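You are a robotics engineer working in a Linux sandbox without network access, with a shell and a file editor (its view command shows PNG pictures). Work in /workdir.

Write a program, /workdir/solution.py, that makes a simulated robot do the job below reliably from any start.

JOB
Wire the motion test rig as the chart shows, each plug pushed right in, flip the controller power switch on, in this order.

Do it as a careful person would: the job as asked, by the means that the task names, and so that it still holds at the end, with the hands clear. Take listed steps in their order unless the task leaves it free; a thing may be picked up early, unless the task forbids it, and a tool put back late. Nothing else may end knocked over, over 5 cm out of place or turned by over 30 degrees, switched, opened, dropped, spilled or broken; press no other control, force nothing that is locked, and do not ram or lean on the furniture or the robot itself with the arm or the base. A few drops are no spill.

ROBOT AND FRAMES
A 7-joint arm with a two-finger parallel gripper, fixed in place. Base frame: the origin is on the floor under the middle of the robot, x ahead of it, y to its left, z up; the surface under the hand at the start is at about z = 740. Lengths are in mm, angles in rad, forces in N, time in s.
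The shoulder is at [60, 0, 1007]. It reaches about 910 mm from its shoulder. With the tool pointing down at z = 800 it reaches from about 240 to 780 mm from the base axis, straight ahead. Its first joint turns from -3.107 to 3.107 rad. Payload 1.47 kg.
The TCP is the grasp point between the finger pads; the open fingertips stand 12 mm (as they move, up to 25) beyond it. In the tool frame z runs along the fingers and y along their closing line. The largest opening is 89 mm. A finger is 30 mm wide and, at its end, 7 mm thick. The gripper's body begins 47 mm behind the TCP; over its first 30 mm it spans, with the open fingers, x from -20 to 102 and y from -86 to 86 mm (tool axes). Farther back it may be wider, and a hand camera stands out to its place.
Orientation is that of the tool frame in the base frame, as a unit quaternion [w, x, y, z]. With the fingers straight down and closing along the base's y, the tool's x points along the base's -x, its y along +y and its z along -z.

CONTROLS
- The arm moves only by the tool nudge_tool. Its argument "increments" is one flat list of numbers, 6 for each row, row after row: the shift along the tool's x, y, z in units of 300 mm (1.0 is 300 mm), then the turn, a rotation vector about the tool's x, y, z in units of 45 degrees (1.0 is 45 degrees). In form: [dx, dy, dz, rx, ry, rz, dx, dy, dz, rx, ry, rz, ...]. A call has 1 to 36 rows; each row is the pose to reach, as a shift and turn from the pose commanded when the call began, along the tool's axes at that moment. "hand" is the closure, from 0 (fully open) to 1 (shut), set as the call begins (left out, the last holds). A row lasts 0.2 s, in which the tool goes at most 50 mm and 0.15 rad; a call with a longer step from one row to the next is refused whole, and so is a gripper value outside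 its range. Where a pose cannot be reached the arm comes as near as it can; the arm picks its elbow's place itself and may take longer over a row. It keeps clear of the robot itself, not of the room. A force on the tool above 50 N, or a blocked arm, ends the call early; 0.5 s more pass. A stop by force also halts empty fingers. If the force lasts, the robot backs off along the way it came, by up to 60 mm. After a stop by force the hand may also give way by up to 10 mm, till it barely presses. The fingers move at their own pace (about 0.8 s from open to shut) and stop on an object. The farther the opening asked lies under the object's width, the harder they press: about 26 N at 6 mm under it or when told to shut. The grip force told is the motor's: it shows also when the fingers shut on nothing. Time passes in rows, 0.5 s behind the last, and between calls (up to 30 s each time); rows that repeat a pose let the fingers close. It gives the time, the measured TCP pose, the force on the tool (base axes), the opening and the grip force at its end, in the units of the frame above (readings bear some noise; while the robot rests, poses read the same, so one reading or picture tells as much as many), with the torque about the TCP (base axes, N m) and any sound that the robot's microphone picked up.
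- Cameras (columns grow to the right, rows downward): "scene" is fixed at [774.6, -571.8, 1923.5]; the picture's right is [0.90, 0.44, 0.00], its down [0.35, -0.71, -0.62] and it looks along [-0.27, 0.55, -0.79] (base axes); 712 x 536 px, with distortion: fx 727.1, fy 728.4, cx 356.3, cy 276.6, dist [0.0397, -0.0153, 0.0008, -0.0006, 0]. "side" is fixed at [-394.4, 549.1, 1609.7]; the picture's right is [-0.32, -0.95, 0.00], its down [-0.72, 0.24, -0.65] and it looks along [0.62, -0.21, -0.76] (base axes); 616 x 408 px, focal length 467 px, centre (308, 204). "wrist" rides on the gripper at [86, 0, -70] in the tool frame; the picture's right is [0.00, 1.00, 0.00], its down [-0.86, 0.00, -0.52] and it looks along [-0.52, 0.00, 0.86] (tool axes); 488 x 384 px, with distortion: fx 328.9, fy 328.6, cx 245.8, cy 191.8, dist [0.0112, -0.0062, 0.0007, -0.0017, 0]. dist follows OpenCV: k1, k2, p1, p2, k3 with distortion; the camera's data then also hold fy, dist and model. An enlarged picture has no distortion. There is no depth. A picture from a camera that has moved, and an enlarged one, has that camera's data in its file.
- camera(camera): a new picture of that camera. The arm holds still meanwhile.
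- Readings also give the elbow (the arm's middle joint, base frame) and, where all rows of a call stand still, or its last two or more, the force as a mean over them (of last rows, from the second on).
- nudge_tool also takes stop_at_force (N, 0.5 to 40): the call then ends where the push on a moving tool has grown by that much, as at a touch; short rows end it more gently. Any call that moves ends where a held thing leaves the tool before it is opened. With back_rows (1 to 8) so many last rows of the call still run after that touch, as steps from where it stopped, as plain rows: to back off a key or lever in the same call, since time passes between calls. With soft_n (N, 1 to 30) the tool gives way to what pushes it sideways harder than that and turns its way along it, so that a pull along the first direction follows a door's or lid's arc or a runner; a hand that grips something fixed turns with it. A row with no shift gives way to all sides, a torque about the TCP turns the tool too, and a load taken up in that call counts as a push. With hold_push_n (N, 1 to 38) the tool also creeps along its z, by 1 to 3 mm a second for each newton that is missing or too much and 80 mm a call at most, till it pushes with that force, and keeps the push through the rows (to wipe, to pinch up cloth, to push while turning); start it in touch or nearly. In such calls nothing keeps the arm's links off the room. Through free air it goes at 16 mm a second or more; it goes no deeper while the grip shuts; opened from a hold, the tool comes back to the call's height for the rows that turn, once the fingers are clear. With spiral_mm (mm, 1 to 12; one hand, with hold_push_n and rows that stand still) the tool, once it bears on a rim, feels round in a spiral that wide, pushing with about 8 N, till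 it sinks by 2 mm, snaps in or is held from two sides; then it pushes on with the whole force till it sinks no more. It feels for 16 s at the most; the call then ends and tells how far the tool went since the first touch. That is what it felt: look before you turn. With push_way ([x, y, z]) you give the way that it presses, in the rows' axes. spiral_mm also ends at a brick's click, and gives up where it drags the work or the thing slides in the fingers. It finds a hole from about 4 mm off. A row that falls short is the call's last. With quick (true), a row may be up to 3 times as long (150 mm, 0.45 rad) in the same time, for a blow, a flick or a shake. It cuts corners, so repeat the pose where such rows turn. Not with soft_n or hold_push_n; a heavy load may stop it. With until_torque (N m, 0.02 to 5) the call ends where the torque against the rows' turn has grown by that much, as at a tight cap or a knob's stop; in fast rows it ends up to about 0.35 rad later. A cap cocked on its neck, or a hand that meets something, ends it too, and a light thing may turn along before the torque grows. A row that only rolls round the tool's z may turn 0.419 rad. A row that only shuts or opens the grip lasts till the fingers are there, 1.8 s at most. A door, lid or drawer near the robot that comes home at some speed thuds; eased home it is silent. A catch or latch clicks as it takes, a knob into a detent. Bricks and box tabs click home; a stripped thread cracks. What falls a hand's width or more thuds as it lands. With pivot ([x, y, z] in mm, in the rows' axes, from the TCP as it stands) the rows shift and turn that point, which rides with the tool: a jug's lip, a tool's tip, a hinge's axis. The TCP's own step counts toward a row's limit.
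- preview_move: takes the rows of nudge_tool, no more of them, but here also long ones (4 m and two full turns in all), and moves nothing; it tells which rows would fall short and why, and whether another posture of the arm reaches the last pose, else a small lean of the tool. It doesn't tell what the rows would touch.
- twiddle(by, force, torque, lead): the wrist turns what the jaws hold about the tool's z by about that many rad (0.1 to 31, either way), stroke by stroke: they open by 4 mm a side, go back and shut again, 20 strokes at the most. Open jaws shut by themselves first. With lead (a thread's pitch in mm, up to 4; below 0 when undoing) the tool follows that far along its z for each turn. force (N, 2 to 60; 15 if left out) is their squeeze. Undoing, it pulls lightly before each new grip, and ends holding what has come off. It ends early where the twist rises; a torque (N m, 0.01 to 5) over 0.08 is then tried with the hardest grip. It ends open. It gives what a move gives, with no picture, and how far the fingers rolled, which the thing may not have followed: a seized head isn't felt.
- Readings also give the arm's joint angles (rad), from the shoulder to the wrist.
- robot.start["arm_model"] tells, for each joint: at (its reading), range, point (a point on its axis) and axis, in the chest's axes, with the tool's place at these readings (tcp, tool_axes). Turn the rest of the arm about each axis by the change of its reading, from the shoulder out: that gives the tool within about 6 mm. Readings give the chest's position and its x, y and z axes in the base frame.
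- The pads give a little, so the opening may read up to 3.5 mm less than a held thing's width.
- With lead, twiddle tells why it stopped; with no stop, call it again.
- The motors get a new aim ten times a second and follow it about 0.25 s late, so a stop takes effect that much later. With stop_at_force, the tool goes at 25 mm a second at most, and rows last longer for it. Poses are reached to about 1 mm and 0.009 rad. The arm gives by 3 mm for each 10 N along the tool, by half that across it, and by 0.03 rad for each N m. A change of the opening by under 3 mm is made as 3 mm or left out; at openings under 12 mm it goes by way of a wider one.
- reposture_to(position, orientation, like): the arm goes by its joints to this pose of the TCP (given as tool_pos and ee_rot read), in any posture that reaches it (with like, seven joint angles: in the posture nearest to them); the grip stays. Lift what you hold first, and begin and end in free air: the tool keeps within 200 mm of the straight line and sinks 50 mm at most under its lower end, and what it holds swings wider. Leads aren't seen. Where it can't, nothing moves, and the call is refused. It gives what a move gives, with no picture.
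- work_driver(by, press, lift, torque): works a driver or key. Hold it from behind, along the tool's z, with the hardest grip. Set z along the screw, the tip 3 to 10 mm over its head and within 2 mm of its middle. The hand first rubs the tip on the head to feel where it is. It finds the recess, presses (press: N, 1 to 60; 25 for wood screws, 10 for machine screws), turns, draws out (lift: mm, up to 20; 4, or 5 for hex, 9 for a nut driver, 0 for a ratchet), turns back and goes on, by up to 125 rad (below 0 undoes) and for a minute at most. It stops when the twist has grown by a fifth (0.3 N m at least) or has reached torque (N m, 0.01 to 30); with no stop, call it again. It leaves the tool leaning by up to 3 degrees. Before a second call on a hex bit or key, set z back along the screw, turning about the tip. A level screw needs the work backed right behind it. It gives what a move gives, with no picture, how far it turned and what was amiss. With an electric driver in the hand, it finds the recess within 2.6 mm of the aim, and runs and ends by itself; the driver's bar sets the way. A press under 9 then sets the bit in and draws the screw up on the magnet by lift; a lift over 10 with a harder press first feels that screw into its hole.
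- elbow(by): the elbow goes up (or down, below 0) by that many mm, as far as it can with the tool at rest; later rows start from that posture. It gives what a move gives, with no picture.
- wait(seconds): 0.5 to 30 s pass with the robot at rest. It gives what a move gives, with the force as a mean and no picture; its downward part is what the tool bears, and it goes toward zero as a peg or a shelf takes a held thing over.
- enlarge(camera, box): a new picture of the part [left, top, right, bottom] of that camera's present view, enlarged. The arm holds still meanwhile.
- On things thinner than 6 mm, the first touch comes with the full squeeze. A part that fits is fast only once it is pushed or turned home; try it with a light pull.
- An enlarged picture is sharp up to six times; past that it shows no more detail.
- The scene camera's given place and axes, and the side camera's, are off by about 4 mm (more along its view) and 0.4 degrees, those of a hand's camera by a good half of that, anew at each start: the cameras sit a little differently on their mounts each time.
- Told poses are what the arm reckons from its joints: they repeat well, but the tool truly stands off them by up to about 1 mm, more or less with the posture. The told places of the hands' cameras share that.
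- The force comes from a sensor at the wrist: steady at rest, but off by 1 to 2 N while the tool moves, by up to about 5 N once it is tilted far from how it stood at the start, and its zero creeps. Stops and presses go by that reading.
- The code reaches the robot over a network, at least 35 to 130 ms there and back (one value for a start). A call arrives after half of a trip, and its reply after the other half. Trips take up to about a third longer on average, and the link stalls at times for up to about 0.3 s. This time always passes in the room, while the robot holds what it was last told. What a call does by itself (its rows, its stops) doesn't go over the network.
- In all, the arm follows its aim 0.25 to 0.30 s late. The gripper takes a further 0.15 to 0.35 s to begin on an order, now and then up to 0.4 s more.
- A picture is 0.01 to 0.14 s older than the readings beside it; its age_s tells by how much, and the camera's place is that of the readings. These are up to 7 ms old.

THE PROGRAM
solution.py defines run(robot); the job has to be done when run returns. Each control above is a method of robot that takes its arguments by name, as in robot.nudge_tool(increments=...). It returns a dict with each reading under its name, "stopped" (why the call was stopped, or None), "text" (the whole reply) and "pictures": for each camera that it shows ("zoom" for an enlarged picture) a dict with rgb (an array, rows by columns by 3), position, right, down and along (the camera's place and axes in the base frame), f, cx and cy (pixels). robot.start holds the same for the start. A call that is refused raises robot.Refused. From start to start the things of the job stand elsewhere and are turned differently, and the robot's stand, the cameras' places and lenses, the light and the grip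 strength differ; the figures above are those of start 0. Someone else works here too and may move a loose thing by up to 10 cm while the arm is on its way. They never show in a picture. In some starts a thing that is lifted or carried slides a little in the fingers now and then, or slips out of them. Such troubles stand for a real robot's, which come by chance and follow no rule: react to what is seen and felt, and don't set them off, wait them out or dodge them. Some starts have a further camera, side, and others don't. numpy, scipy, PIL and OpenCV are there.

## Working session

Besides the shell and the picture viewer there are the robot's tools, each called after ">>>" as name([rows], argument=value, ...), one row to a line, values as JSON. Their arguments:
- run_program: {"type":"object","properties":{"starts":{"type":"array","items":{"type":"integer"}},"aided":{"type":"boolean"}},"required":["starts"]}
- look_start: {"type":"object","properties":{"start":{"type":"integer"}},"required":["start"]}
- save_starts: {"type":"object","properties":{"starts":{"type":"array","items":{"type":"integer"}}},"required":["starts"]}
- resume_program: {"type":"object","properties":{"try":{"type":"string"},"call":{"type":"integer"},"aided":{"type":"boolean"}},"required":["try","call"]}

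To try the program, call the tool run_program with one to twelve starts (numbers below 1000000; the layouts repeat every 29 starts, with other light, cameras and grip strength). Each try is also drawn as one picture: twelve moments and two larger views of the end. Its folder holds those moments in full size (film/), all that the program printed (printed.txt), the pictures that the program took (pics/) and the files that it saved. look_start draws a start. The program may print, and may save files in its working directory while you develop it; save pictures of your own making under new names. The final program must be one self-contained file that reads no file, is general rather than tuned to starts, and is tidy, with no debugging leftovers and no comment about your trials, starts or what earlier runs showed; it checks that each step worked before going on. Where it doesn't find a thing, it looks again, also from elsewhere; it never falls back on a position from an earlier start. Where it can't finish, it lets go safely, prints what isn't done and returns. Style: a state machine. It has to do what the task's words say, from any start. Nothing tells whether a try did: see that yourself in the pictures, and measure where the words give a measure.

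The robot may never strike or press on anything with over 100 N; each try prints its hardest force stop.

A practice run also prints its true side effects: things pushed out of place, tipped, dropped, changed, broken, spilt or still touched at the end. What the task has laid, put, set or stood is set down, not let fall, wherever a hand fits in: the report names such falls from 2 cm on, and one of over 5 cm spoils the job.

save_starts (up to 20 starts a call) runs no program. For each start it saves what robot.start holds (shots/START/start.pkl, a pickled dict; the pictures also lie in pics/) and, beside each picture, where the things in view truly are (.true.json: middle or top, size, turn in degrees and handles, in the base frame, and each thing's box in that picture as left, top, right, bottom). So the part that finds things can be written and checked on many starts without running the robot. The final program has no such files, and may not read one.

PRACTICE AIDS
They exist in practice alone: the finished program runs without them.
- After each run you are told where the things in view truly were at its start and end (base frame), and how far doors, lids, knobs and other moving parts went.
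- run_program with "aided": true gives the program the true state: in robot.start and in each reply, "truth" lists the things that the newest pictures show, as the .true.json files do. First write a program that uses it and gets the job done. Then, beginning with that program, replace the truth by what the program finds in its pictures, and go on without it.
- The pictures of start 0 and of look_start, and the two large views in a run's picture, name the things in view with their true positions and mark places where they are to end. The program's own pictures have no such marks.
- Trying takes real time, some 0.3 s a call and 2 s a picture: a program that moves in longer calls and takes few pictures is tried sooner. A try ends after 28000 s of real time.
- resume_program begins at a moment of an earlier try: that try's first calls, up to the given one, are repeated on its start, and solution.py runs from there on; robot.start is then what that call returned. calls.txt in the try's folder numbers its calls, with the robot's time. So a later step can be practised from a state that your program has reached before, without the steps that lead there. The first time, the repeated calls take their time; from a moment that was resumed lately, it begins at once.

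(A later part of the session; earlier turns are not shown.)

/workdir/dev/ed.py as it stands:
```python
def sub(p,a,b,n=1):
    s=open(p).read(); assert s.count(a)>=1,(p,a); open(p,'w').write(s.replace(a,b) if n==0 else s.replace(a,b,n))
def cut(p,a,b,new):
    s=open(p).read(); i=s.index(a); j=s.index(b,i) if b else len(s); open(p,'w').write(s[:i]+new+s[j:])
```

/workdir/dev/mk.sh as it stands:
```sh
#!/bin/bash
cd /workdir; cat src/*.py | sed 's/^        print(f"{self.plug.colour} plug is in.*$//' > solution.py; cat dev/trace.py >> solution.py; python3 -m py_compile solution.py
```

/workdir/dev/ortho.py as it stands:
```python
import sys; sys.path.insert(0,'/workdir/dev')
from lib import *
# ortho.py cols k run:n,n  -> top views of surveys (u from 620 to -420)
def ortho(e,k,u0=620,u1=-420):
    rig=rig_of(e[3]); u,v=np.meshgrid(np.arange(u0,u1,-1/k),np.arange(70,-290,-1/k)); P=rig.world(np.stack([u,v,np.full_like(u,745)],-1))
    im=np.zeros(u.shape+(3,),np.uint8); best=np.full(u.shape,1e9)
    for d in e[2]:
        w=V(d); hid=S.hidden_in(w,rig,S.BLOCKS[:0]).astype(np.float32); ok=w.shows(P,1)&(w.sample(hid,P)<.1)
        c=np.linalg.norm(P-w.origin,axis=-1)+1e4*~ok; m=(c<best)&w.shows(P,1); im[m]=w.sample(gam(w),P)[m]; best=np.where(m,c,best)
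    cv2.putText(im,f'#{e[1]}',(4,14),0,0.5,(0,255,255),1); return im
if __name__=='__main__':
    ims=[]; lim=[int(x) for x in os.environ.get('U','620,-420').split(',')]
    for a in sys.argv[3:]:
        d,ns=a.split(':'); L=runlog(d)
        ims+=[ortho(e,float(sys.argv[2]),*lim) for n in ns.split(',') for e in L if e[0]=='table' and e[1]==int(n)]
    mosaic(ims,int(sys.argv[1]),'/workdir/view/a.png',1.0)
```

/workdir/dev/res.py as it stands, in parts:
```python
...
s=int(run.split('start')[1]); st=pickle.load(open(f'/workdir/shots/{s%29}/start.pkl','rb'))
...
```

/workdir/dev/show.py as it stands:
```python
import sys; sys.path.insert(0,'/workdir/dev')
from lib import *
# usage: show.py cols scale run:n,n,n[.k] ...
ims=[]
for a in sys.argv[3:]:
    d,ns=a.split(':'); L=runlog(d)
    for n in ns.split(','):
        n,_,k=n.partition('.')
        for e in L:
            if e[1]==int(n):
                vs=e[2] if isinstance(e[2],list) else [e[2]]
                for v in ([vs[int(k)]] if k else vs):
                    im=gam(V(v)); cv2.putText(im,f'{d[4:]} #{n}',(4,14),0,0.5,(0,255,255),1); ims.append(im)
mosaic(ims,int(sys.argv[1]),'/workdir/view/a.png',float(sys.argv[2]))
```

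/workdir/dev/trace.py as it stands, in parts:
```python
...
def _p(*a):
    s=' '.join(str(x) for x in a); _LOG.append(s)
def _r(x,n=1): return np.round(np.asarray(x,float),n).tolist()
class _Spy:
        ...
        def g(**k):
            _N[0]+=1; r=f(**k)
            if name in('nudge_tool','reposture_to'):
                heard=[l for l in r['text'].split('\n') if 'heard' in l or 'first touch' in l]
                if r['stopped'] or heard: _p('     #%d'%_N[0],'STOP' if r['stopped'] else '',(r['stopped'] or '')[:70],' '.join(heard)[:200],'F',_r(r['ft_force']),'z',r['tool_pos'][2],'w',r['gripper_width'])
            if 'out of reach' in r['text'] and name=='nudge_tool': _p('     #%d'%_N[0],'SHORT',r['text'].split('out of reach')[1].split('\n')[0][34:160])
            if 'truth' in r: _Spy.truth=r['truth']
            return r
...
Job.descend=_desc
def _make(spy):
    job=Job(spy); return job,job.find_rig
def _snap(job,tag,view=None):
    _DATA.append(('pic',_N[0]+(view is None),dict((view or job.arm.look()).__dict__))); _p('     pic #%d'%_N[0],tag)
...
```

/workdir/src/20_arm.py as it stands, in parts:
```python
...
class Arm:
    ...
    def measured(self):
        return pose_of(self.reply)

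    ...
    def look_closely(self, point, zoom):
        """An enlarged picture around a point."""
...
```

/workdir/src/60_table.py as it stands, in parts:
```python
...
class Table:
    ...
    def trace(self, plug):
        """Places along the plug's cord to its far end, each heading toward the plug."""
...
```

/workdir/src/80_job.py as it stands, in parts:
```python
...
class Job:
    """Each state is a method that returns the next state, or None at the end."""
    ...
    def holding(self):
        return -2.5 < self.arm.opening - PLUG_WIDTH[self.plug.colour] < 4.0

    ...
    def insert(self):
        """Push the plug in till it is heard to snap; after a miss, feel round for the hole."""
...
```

View /workdir/view/a.png

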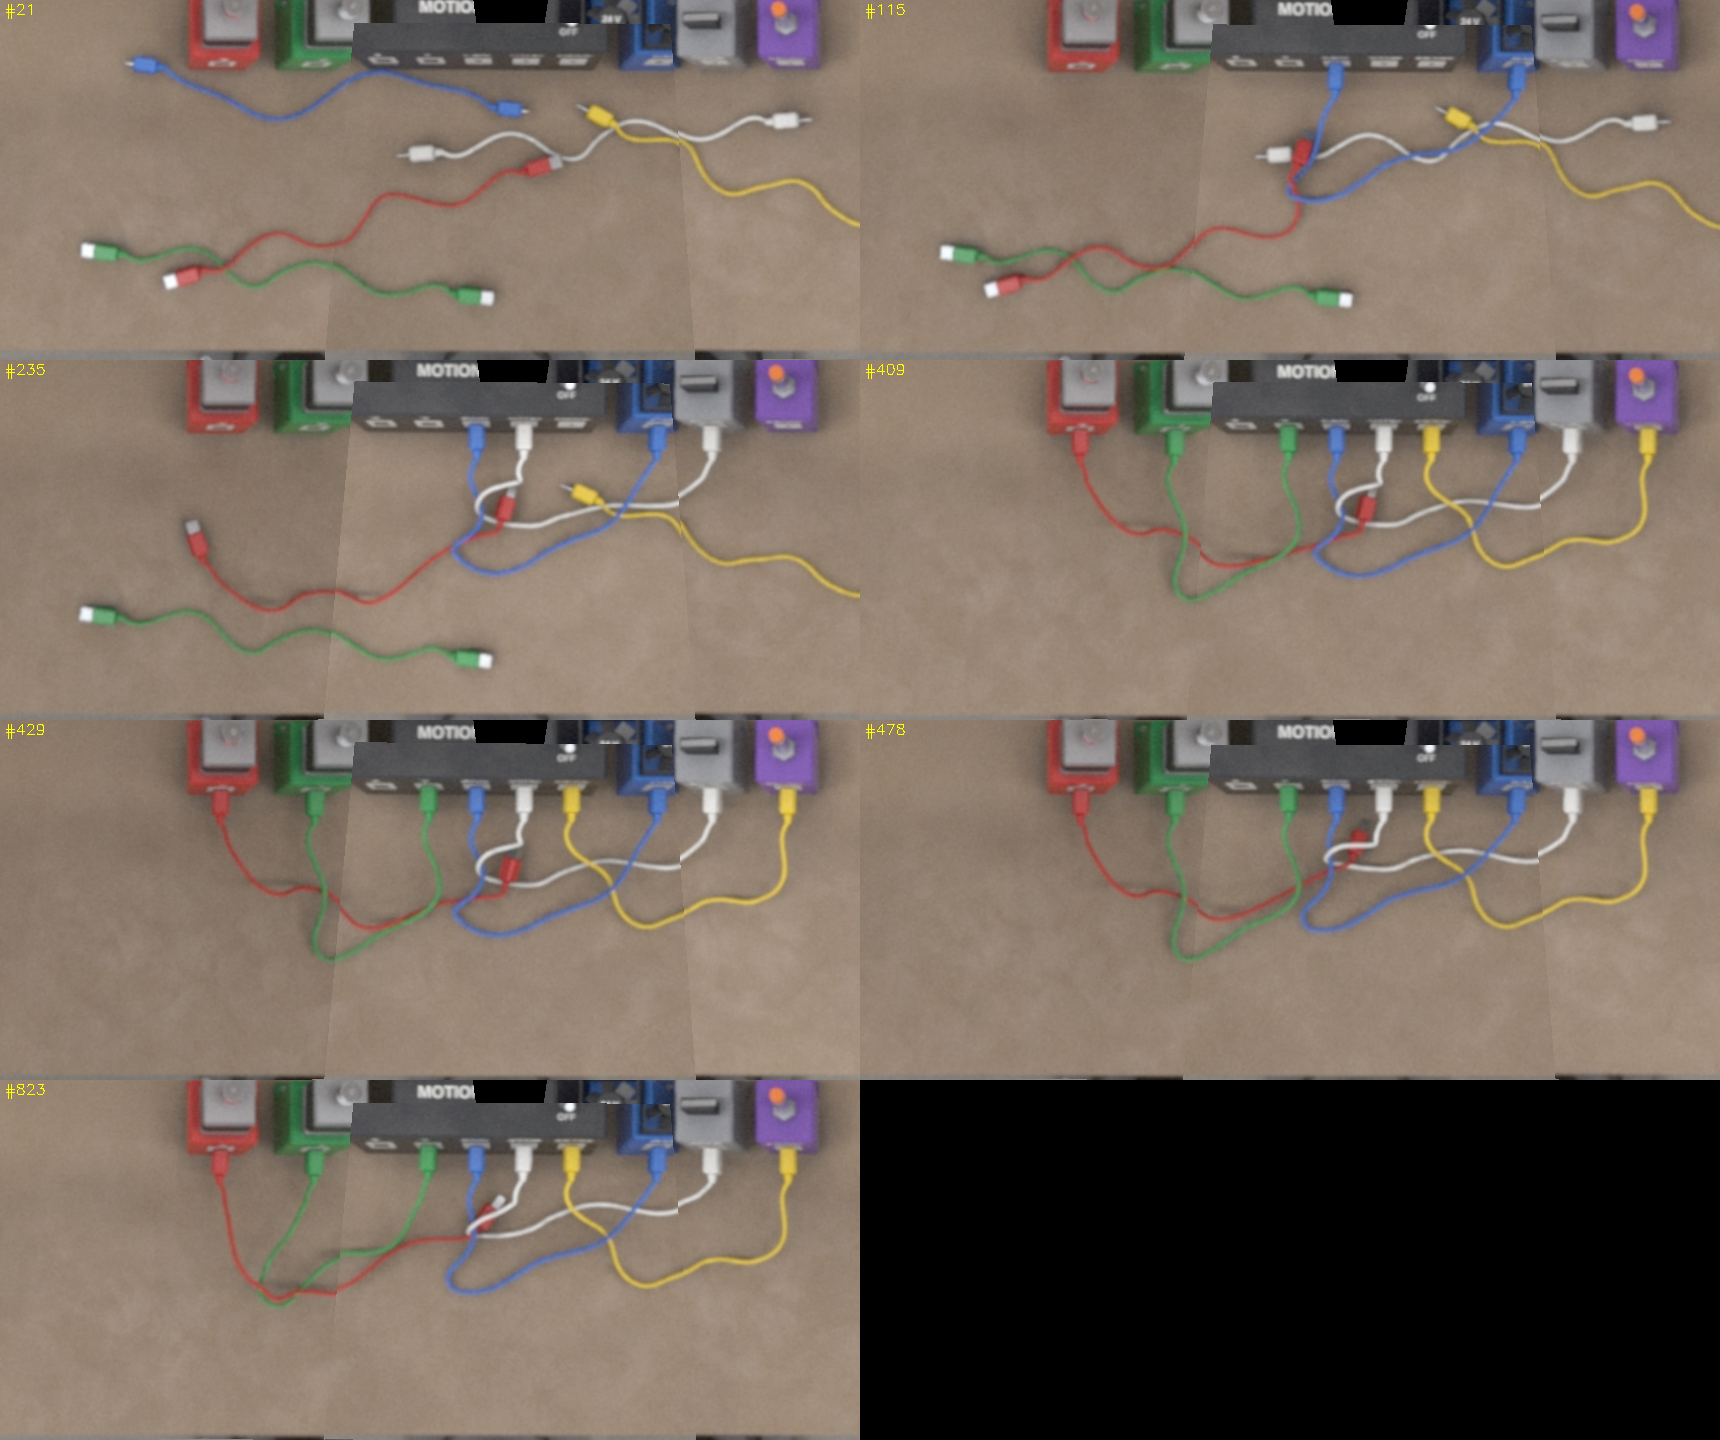

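```bash
cd /workdir; awk '/^#534/,/^#660/' runs/047_start178/log.txt | grep -v "choose\|survey\|aim" | sed 's/the force on the tool changed by as much as was aske*//; s/stopped in //' | cut -c1-130 | head -30; U=560,-150 python3 dev/ortho.py 3 0.8 047_start178:198,226,267,319,417,449,475,504,534,562,671,767; cp view/a.png /tmp/o.png; python3 dev/show.py 6 0.58 047_start178:451,477,536,565,603,706; python3 -c "
import cv2,numpy as np
a,b=cv2.imread('/tmp/o.png'),cv2.imread('view/a.png'); w=max(a.shape[1],b.shape[1]); p=lambda x:np.pad(x,((0,0),(0,w-x.shape[1]),(0,0))); cv2.imwrite('view/a.png',np.vstack([p(a),p(b)]))"
```

```text
     table #536 g(108,-134,45|1.39)
#536 991s grip {'p': 0.0, 'r': -0.0, 'o': 26, 's': 5, 'l': np.float64(1.8), 'c': 0.0}
#541 1002s lift 14.0
#542 1004s turn_over 
     #545 STOP row 23:   F [-1.4, 1.6, -1.5] z 877.3 w 14.0
     table #562 g(53,-212,0|1.24)
     table #565 g(53,-215,0|1.09)
#565 1054s grip {'p': 0.0, 'r': 0.0, 'o': 26, 's': 5, 'l': np.float64(1.8), 'c': 0.0}
#577 1077s slide ([0.6, -0.5, 0.4], 26.0)
     slideplan ([53.0, -215.0], 'plug', [53.0, -215.0], 'by', [28.0, 11.0])
     #585 STOP row 11:   F [-0.6, -0.2, -0.4] z 784.4 w 0.0
     table #600 g(73,-225,0|1.21)
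     table #603 g(72,-228,0|1.09)
#603 1119s grip {'p': 0.0, 'r': 0.0, 'o': 26, 's': 5, 'l': np.float64(1.8), 'c': 0.0}
#612 1139s slide ([0.7, -0.5, 0.3], 25.5)
     slideplan ([73.0, -228.0], 'plug', [73.0, -228.0], 'by', [-21.0, 21.0])
     #620 STOP row 10:   F [-0.4, 0.0, -0.5] z 783.9 w 0.0
     table #635 g(76,-233,-4|1.20)
     table #638 g(75,-234,-5|1.13)
#638 1180s grip {'p': 0.0, 'r': 0.0, 'o': 26, 's': 5, 'l': np.float64(1.8), 'c': 0.0}
#650 1203s slide ([0.8, -0.5, 0.3], 25.5)
     slideplan ([75.0, -235.0], 'plug', [75.0, -235.0], 'by', [12.0, 28.0])
     #658 STOP row 11:   F [-0.6, 0.1, -0.4] z 783.9 w 0.0
     table #671 g(82,-239,-5|1.16)
     table #673 g(83,-240,-4|0.86)
#673 1241s grip {'p': 0.0, 'r': 0.0, 'o': 26, 's': 5, 'l': np.float64(1.8), 'c': 0.0}
#684 1263s slide ([0.9, -0.5, 0.2], 25.5)
     slideplan ([84.0, -240.0], 'plug', [84.0, -240.0], 'by', [30.0, -0.0])
     #689 STOP row 11:   F [-0.4, 0.4, -0.5] z 784.2 w 0.0
     table #704 g(107,-243,1|1.29)
```

View /workdir/view/a.png

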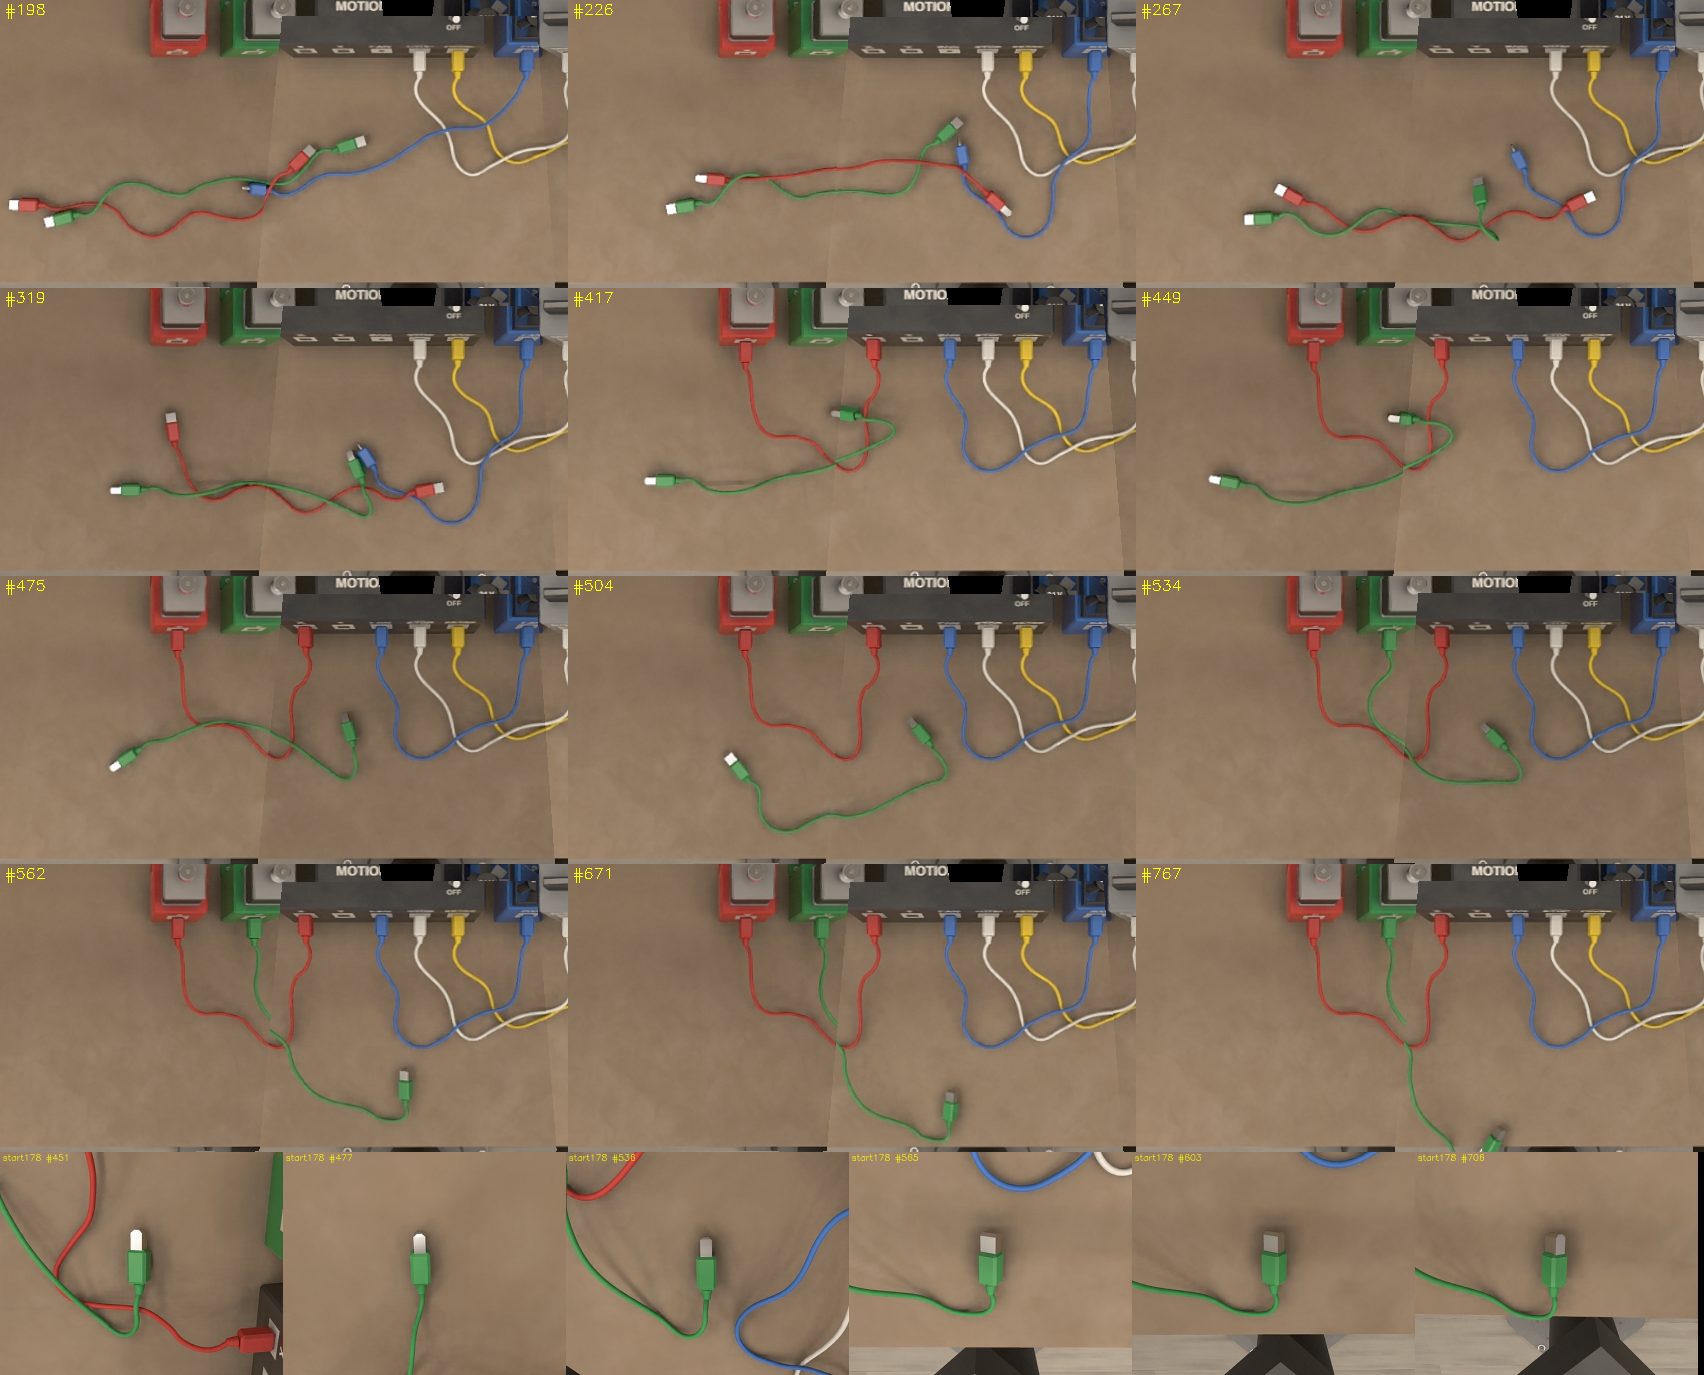

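```bash
cd /workdir; python3 - <<'P'
import sys; sys.path.insert(0,'dev')
from ed import *
sub('dev/trace.py','def _make(spy):','''_so=Job.shut_on
def _shut(s,g):
    _so(s,g)
    if not s.holding(): _p('     shut',s.arm.opening,'z',_r(s.arm.measured()[0][2])); _snap(s,'shut',s.arm.look_closely(g.target.middle,2.5))
Job.shut_on=_shut
def _make(spy):''')
P
echo "MAX_PICKS=1" > /tmp/e.py; python3 dev/res.py 047_start178 562 /tmp/e.py
```

```text
mount [ 3.5532e+00  2.9230e-01 -1.2448e+00  5.0000e-04  5.0000e-04 -2.2000e-03] filled ['end stop', 'controller PROBE', 'controller STOP', 'bed probe', 'fan', 'controller X', 'controller FAN', 'X motor', 'Y motor']
```

>>> resume_program(try="047_start178", call=562)

```text
start 178: the program ran to its end; ended at 1111 s after 38 calls; force stops 0; side effects: none; picture: runs/048_start178/film.png
truly, at the start (base frame, mm): red lead middle [36.0, 542.0, 746.0]; red plug middle [-101.0, 667.0, 747.0], turned 51.0 degrees; red plug middle [186.0, 434.0, 747.0], turned -129.0 degrees; green lead middle [106.0, 491.0, 747.0]; green plug middle [-52.0, 587.0, 747.0], turned 59.0 degrees; green plug middle [266.0, 397.0, 747.0], turned -121.0 degrees; blue lead middle [118.0, 408.0, 743.0]; blue plug middle [7.0, 555.0, 747.0], turned 37.0 degrees; blue plug middle [228.0, 262.0, 747.0], turned -143.0 degrees; white lead middle [530.0, 142.0, 744.0]; white plug middle [370.0, 233.0, 747.0], turned 68.0 degrees; white plug middle [672.0, 23.0, 747.0], turned -136.0 degrees; yellow lead middle [451.0, 260.0, 743.0]; yellow plug middle [352.0, 415.0, 747.0], turned 36.0 degrees; yellow plug middle [551.0, 104.0, 747.0], turned -141.0 degrees; controller power switch middle [448.0, 405.0, 818.0], turned to -0.0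 degrees (shut 0.0, open 50.0)
truly, at the end (base frame, mm): red lead middle [185.0, 492.0, 762.0]; red plug middle [181.0, 623.0, 778.0], turned 135.0 degrees; red plug middle [305.0, 500.0, 778.0], turned 135.0 degrees; green lead middle [174.0, 398.0, 769.0]; green plug middle [244.0, 560.0, 778.0], turned 136.0 degrees; green plug middle [223.0, 300.0, 750.0], turned 142.0 degrees; blue lead middle [355.0, 319.0, 759.0]; blue plug middle [366.0, 436.0, 778.0], turned -45.0 degrees; blue plug middle [484.0, 318.0, 778.0], turned -45.0 degrees; white lead middle [408.0, 274.0, 759.0]; white plug middle [398.0, 407.0, 778.0], turned -45.0 degrees; white plug middle [539.0, 266.0, 778.0], turned -45.0 degrees; yellow lead middle [452.0, 238.0, 758.0]; yellow plug middle [429.0, 376.0, 778.0], turned -45.0 degrees; yellow plug middle [588.0, 217.0, 778.0], turned -45.0 degrees; controller power switch middle [448.0, 405.0, 818.0], turned to -0.0 degrees (shut 0.0, open 50.0)
truly, parts that move: controller power switch turns from 0 (shut) to 50 (open) degrees: -0 at the start, -0 to -0 on the way, -0 at the end
not done: green plug into controller Y
not done: power switch
1110 {'survey': 2, 'slide': 1} {'controller Y': 0.3}
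```

```bash
cd /workdir; wc -l src/*.py; ls runs | tail -20; cat dev/mk.sh; cat runs/048_start178/log.txt | tail -40
```

```text
   22 src/00_head.py
   24 src/05_job.py
  154 src/10_geom.py
  148 src/20_arm.py
  107 src/30_vision.py
  142 src/40_rig.py
  203 src/50_plugs.py
  189 src/60_table.py
  321 src/70_plan.py
  465 src/80_job.py
 1775 total
036_start149
036_start153
036_start158
036_start164
036_start168
040_start1002
046_start149
047_start1002
047_start147
047_start174
047_start176
047_start178
047_start179
047_start185
047_start187
047_start193
047_start197
047_start198
047_start207
048_start178
#!/bin/bash
cd /workdir; cat src/*.py | sed 's/^        print(f"{self.plug.colour} plug is in.*$//' > solution.py; cat dev/trace.py >> solution.py; python3 -m py_compile solution.py
#563 1050s survey 
     table #574 g(52,-212,0|1.19)
#574 1061s choose 
#574 1061s aim ('green', 'controller Y', 1.19)
     table #576 g(52,-214,-1|1.10)
#576 1065s grip {'p': 0.0, 'r': 0.0, 'o': 26, 's': 5, 'l': np.float64(1.8), 'c': 0.0}
     shut 19.5 z 767.6
     pic #585 shut
#588 1087s slide ([0.7, -0.4, 0.3], 26.0)
     slideplan ([52.0, -214.0], 'plug', [52.0, -214.0], 'by', [28.0, 11.0])
     #594 STOP stopped in row 11: the force on the tool changed by as much as was ask  F [-0.4, -0.1, -0.6] z 784.0 w 0.0
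#598 1108s survey 
#598 1108s finish 
```

```bash
cd /workdir; cat src/00_head.py src/05_job.py src/10_geom.py src/20_arm.py
```

```text
"""Wire the motion test rig as its chart shows, then switch the controller on.

Lengths are in mm, angles in rad, forces in N.  Rig coordinates are (u, v, z):
u runs to the left along the row of sockets, v into the rig, z is the height.
"""
import functools
import itertools
from collections import Counter
from dataclasses import dataclass, field

import cv2
import numpy as np
from scipy import ndimage
from scipy.optimize import least_squares, minimize
from scipy.sparse.csgraph import dijkstra
from scipy.spatial import ConvexHull, distance_matrix
from scipy.spatial.transform import Rotation

UP = np.array([0.0, 0.0, 1.0])
TABLE_Z = 740.0
TABLE_BROWN = np.array([125.0, 100.0, 76.0])

# The chart: each lead joins a controller socket and a device.  The numbers say
# about where those sockets lie along the rig, measured from the power switch.
CHART = {
    "red": (("controller X", 168), ("X motor", 342)),
    "green": (("controller Y", 124), ("Y motor", 254)),
    "blue": (("controller FAN", 80), ("fan", -88)),
    "white": (("controller STOP", 36), ("end stop", -163)),
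    "yellow": (("controller PROBE", -8), ("bed probe", -233)),
}
SOCKET_COLOUR = {name: colour for colour, ends in CHART.items() for name, _ in ends}
HOUSINGS = {"red": 342, "green": 254, "blue": -88, "purple": -233}
SOCKET_Z = TABLE_Z + 38.0
PLATE_HALF = (12.0, 10.0)


# A plug's own frame: x toward the tip, origin in the middle of the body's front face.
PLUG_WIDTH = {"red": 15.0, "green": 15.0, "blue": 14.0, "white": 14.0, "yellow": 14.0}
TIPS = {    # length, half width, half height
    "red": (14.0, 5.8, 4.0), "green": (14.0, 5.8, 4.0), "blue": (10.0, 2.65, 2.65),
    "white": (15.0, 1.65, 1.65), "yellow": (15.0, 1.65, 1.65)}
SQUARE_TIPPED = ("red", "green")
PLUG_LENGTH, PLUG_HEIGHT, PLUG_CHAMFER, SLEEVE_LENGTH = 24.0, 14.0, 2.0, 8.0
LYING_Z = TABLE_Z + PLUG_HEIGHT / 2


# ---------------------------------------------------------------- geometry

def unit(v):
    v = np.asarray(v, float)
    return v / np.linalg.norm(v)


def wrap(angle):
    return (angle + np.pi) % (2 * np.pi) - np.pi


def level(heading):
    return np.array([np.cos(heading), np.sin(heading), 0.0])


def turn(axis, angle):
    x, y, z = axis
    k = np.array([[0, -z, y], [z, 0, -x], [-y, x, 0]])
    return np.eye(3) + np.sin(angle) * k + (1 - np.cos(angle)) * k @ k


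def rotvec(matrix):
    return Rotation.from_matrix(matrix).as_rotvec()


def at_height(point, z):
    return np.array([point[0], point[1], z], float)


def tool_axes(heading, pitch=0.0, roll=0.0):
    """Fingers down, the camera's side of the hand toward heading.  Pitch swings
    the fingertips forward; roll, about the heading, swings them to the left."""
    ahead, left = level(heading), level(heading + np.pi / 2)
    return turn(ahead, roll) @ turn(left, -pitch) @ np.column_stack([ahead, -left, -UP])


def heading_of(axes):
    return np.arctan2(axes[1, 0], axes[0, 0])


def pose_of(reply):
    w, x, y, z = reply["ee_rot"]
    return np.array(reply["tool_pos"], float), Rotation.from_quat([x, y, z, w]).as_matrix()


class View:
    """A picture with its camera's place, axes and lens."""

    def __init__(self, data):
        self.rgb = np.ascontiguousarray(data["rgb"], np.uint8)
        self.origin = np.array(data["position"], float)
        self.axes = np.array([unit(data[k]) for k in ("right", "down", "along")])
        self.focal = np.array([data["f"], data.get("fy", data["f"])], float)
        self.centre = np.array([data["cx"], data["cy"]], float)
        self.dist = np.array(data.get("dist", np.zeros(5)), float)
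        self.size = np.array(self.rgb.shape[1::-1])
        self.brown = TABLE_BROWN    # about how this camera renders the table

    def _distort(self, n):
        k1, k2, p1, p2, k3 = self.dist[:5]
        x, y = n[..., 0], n[..., 1]
        r2 = np.minimum(x * x + y * y, 2.0)
        gain = 1 + r2 * (k1 + r2 * (k2 + r2 * k3))
        return np.stack([x * gain + 2 * p1 * x * y + p2 * (r2 + 2 * x * x),
                         y * gain + p1 * (r2 + 2 * y * y) + 2 * p2 * x * y], -1)

    def project(self, points):
        """Pixel coordinates in which whole numbers are the pixels' middles."""
        c = (np.asarray(points, float) - self.origin) @ self.axes.T
        n = c[..., :2] / np.maximum(c[..., 2:], 1.0)
        return (self._distort(n) if self.dist.any() else n) * self.focal + self.centre - 0.5

    def rays(self, pixels):
        seen = (np.asarray(pixels, float) + 0.5 - self.centre) / self.focal
        n = seen.copy()
        for _ in range(5):
            n += seen - self._distort(n)
        return n @ self.axes[:2] + self.axes[2]

    def on_level(self, pixels, z):
        rays = self.rays(pixels)
        return self.origin + rays * (z - self.origin[2]) / np.minimum(rays[..., 2:], -1e-3)

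    def shows(self, points, border=0):
        px = self.project(points)
        return ((px >= border) & (px <= self.size - 1 - border)).all(-1)

    def pixel_rays(self):
        return self.rays(np.stack(np.meshgrid(*map(np.arange, self.size)), -1))

    def sample(self, image, points):
        """The image's values at the projections of a 2-D array of points."""
        px = self.project(points).astype(np.float32)
        return cv2.remap(image, px[..., 0], px[..., 1], cv2.INTER_LINEAR, borderValue=0)


class Kinematics:
    """The arm's joints, from the model told at the start."""

    def __init__(self, start):
        model, chest = start["arm_model"], np.array(start["chest position"])
        axes = np.array(start["chest axes"], float)
        self.rest = np.array(model["at"])
        self.limits = np.array(model["range"])
        self.points = np.array(model["point"]) @ axes + chest
        self.axes = np.array([unit(a) for a in model["axis"]]) @ axes
        self.tcp = np.array(model["tcp"]) @ axes + chest
        self.tool = (np.array(model["tool_axes"]) @ axes).T
        self.shoulder = self.points[1]

    def forward(self, joints):
        rot, shift, points, axes = np.eye(3), np.zeros(3), [], []
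        for point, axis, angle in zip(self.points, self.axes, joints - self.rest):
            points.append(rot @ point + shift)
            axes.append(rot @ axis)
            step = turn(axis, angle)
            shift = shift + rot @ (point - step @ point)
            rot = rot @ step
        return rot @ self.tcp + shift, rot @ self.tool, np.array(points), np.array(axes)

    def solve(self, position, axes, guess, margin=0.08):
        """Joint angles near guess for this pose, or None."""
        low, high = self.limits[:, 0] + margin, self.limits[:, 1] - margin
        low[3] = 0.6    # keeps the elbow bent
        joints = np.clip(guess, low, high)
        for _ in range(40):
            tcp, tool, points, spins = self.forward(joints)
            error = np.r_[position - tcp, 300 * rotvec(axes @ tool.T)]
            if np.linalg.norm(error) < 0.3:
                return joints
            jacobian = np.vstack([np.cross(spins, tcp - points).T, 300 * spins.T])
            free = np.ones(7, bool)
            for _ in range(3):
                j = jacobian * free
                step = j.T @ np.linalg.solve(j @ j.T + 25 * np.eye(6), error)
                stuck = ((joints <= low) & (step < 0)) | ((joints >= high) & (step > 0))
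                if not stuck.any():
                    break
                free &= ~stuck
            joints = np.clip(joints + step * min(1, 0.3 / (np.abs(step).max() + 1e-9)), low, high)
        return None

    def azimuth(self, position):
        return np.arctan2(position[1] - self.shoulder[1], position[0] - self.shoulder[0])

    def spin(self, position, axes):
        """The last joint's angle for this pose with the elbow straight up."""
        return wrap(self.azimuth(position) - heading_of(axes))

    def posture(self, position, axes):
        """An elbow-up posture for this pose, or None."""
        guess = np.array([self.azimuth(position), 0.4, 0, 1.7, 0, 0.9, self.spin(position, axes)])
        return self.solve(position, axes, guess)

# --------------------------------------------------------------------- arm

FULL_OPENING = 89.0
CAMERA_AT = np.array([86.0, 0.0, -70.0])    # tool frame
MAX_ROWS = 36
TRAVEL_Z = TABLE_Z + 165.0    # the fingers pass over the whole rig


class Arm:
    """Moves in base coordinates, and pictures from the hand's camera."""

    def __init__(self, robot):
        self.robot = robot
        self.kin = Kinematics(robot.start)
        self.reply = robot.start
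        self.position, self.axes = pose_of(robot.start)    # as commanded
        self.snaps = 0    # how many have been heard
        self.mount = np.zeros(6)    # the camera's shift and turn on its mount, tool frame
        self.brown = TABLE_BROWN    # the table as that camera renders it
        self.lens = View(robot.start["pictures"]["wrist"])

    @property
    def joints(self):
        return np.array(self.reply["joint angles"], float)

    @property
    def opening(self):
        return self.reply["gripper_width"]

    @property
    def force(self):
        return np.array(self.reply["ft_force"], float)

    def measured(self):
        return pose_of(self.reply)

    def resync(self):
        self.position, self.axes = self.measured()

    def send(self, poses, **options):
        """One call through these poses; True unless it was stopped."""
        rows = [np.r_[(p - self.position) @ self.axes / 300, rotvec(self.axes.T @ a) / (np.pi / 4)]
                for p, a in poses]
        self.reply = self.robot.nudge_tool(increments=np.ravel(rows).tolist(), **options)
        self.snaps += "snap" in self.reply["text"].partition("heard")[2].split("\n")[0]
        if self.reply["stopped"]:
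            self.resync()
            return False
        self.position, self.axes = poses[-1]
        return True

    def follow(self, path, step=48.0, swing=0.14, **options):
        """Straight lines through the poses of path; True unless stopped."""
        poses, (p0, a0) = [], (self.position, self.axes)
        for p1, a1 in path:
            spin = rotvec(a0.T @ a1)
            count = int(max(np.linalg.norm(p1 - p0) / step, np.linalg.norm(spin) / swing)) + 1
            poses += [(p0 + (p1 - p0) * k, a0 @ Rotation.from_rotvec(spin * k).as_matrix())
                      for k in np.arange(1, count + 1) / count]
            p0, a0 = p1, a1
        return all(self.send(poses[i:i + MAX_ROWS], **options) for i in range(0, len(poses), MAX_ROWS))

    def move(self, position, axes=None, **options):
        return self.follow([(np.array(position, float), self.axes if axes is None else axes)], **options)

    def arc(self, position, axes):
        """Poses on the straight line to this one, turning the way round that
        keeps the last joint within its range."""
        kin, start = self.kin, self.position
        spin = self.joints[6] + wrap(kin.spin(start, self.axes) - self.joints[6])
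        angle = wrap(kin.azimuth(position) - kin.azimuth(start)) + spin - kin.spin(position, axes)
        lean = rotvec(self.axes.T @ turn(UP, -angle) @ axes)
        return [(start + (position - start) * k,
                 turn(UP, angle * k) @ self.axes @ Rotation.from_rotvec(lean * k).as_matrix())
                for k in np.linspace(0, 1, int(abs(angle)) + 2)[1:]]

    def travel(self, position, axes):
        """Take the empty hand over the rig's top to this pose."""
        if self.position[2] < TRAVEL_Z - 1 and not self.move(at_height(self.position, TRAVEL_Z), step=25):
            return False
        above = at_height(position, max(position[2], TRAVEL_Z))
        return self.follow(self.arc(above, axes) + [(position, axes)]) and self.raise_elbow() and self.settle(3.0)

    def raise_elbow(self):
        """An elbow that is left to one side takes the first joint to its end."""
        if abs(np.sin(self.joints[1]) * np.sin(self.joints[2])) > 0.12:
            self.reply = self.robot.elbow(by=200)
        return not self.reply["stopped"]

    def settle(self, within=0.6):
        """In free air, take out what the tool stands off the commanded pose."""
        goal = self.position, self.axes
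        for attempt in range(4):
            position, axes = self.measured()
            off = np.linalg.norm(goal[0] - position), np.linalg.norm(rotvec(axes.T @ goal[1]))
            if off[0] < within and off[1] < 0.02 * within:
                return True
            self.resync()
            if attempt == 3 or off[0] > 15 or off[1] > 0.12:
                break
            if not self.move(*goal):
                return False
        return off[0] < 2.0 and off[1] < 0.03

    def press(self, way, force, rows, **options):
        """Push along way with this force for so many rows."""
        way = (way @ self.axes).tolist()
        self.send([(self.position, self.axes)] * rows, hold_push_n=force, push_way=way, **options)
        self.resync()

    def set_opening(self, width):
        return self.send([(self.position, self.axes)], hand=float(np.clip(1 - width / FULL_OPENING, 0, 1)))

    def reposture(self, position, axes, joints):
        x, y, z, w = Rotation.from_matrix(axes).as_quat().tolist()
        try:
            self.reply = self.robot.reposture_to(position=position.tolist(), orientation=[w, x, y, z],
                                                 like=joints.tolist())
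        except self.robot.Refused:
            return False
        self.resync()
        return not self.reply["stopped"]

    def remount(self, view):
        axes = view.tool[1]
        view.origin = view.origin + axes @ self.mount[:3]
        view.axes = view.axes @ Rotation.from_rotvec(axes @ self.mount[3:]).as_matrix().T
        return view

    def _view(self, picture):
        view = View(picture)
        view.tool, view.opening, view.brown = self.measured(), self.opening, self.brown
        return self.remount(view)

    def look(self):
        return self._view(self.robot.camera(camera="wrist")["pictures"]["wrist"])

    def look_closely(self, point, zoom):
        """An enlarged picture around a point."""
        position, axes = self.measured()
        start_position, start_axes = pose_of(self.robot.start)
        middle = self.lens.project(start_position + start_axes @ ((point - position) @ axes))
        half = self.lens.size / (2 * zoom)
        middle = np.clip(middle, half, self.lens.size - half)
        box = [int(round(v)) for v in np.r_[middle - half, middle + half]]
        return self._view(self.robot.enlarge(camera="wrist", box=box)["pictures"]["zoom"])
```

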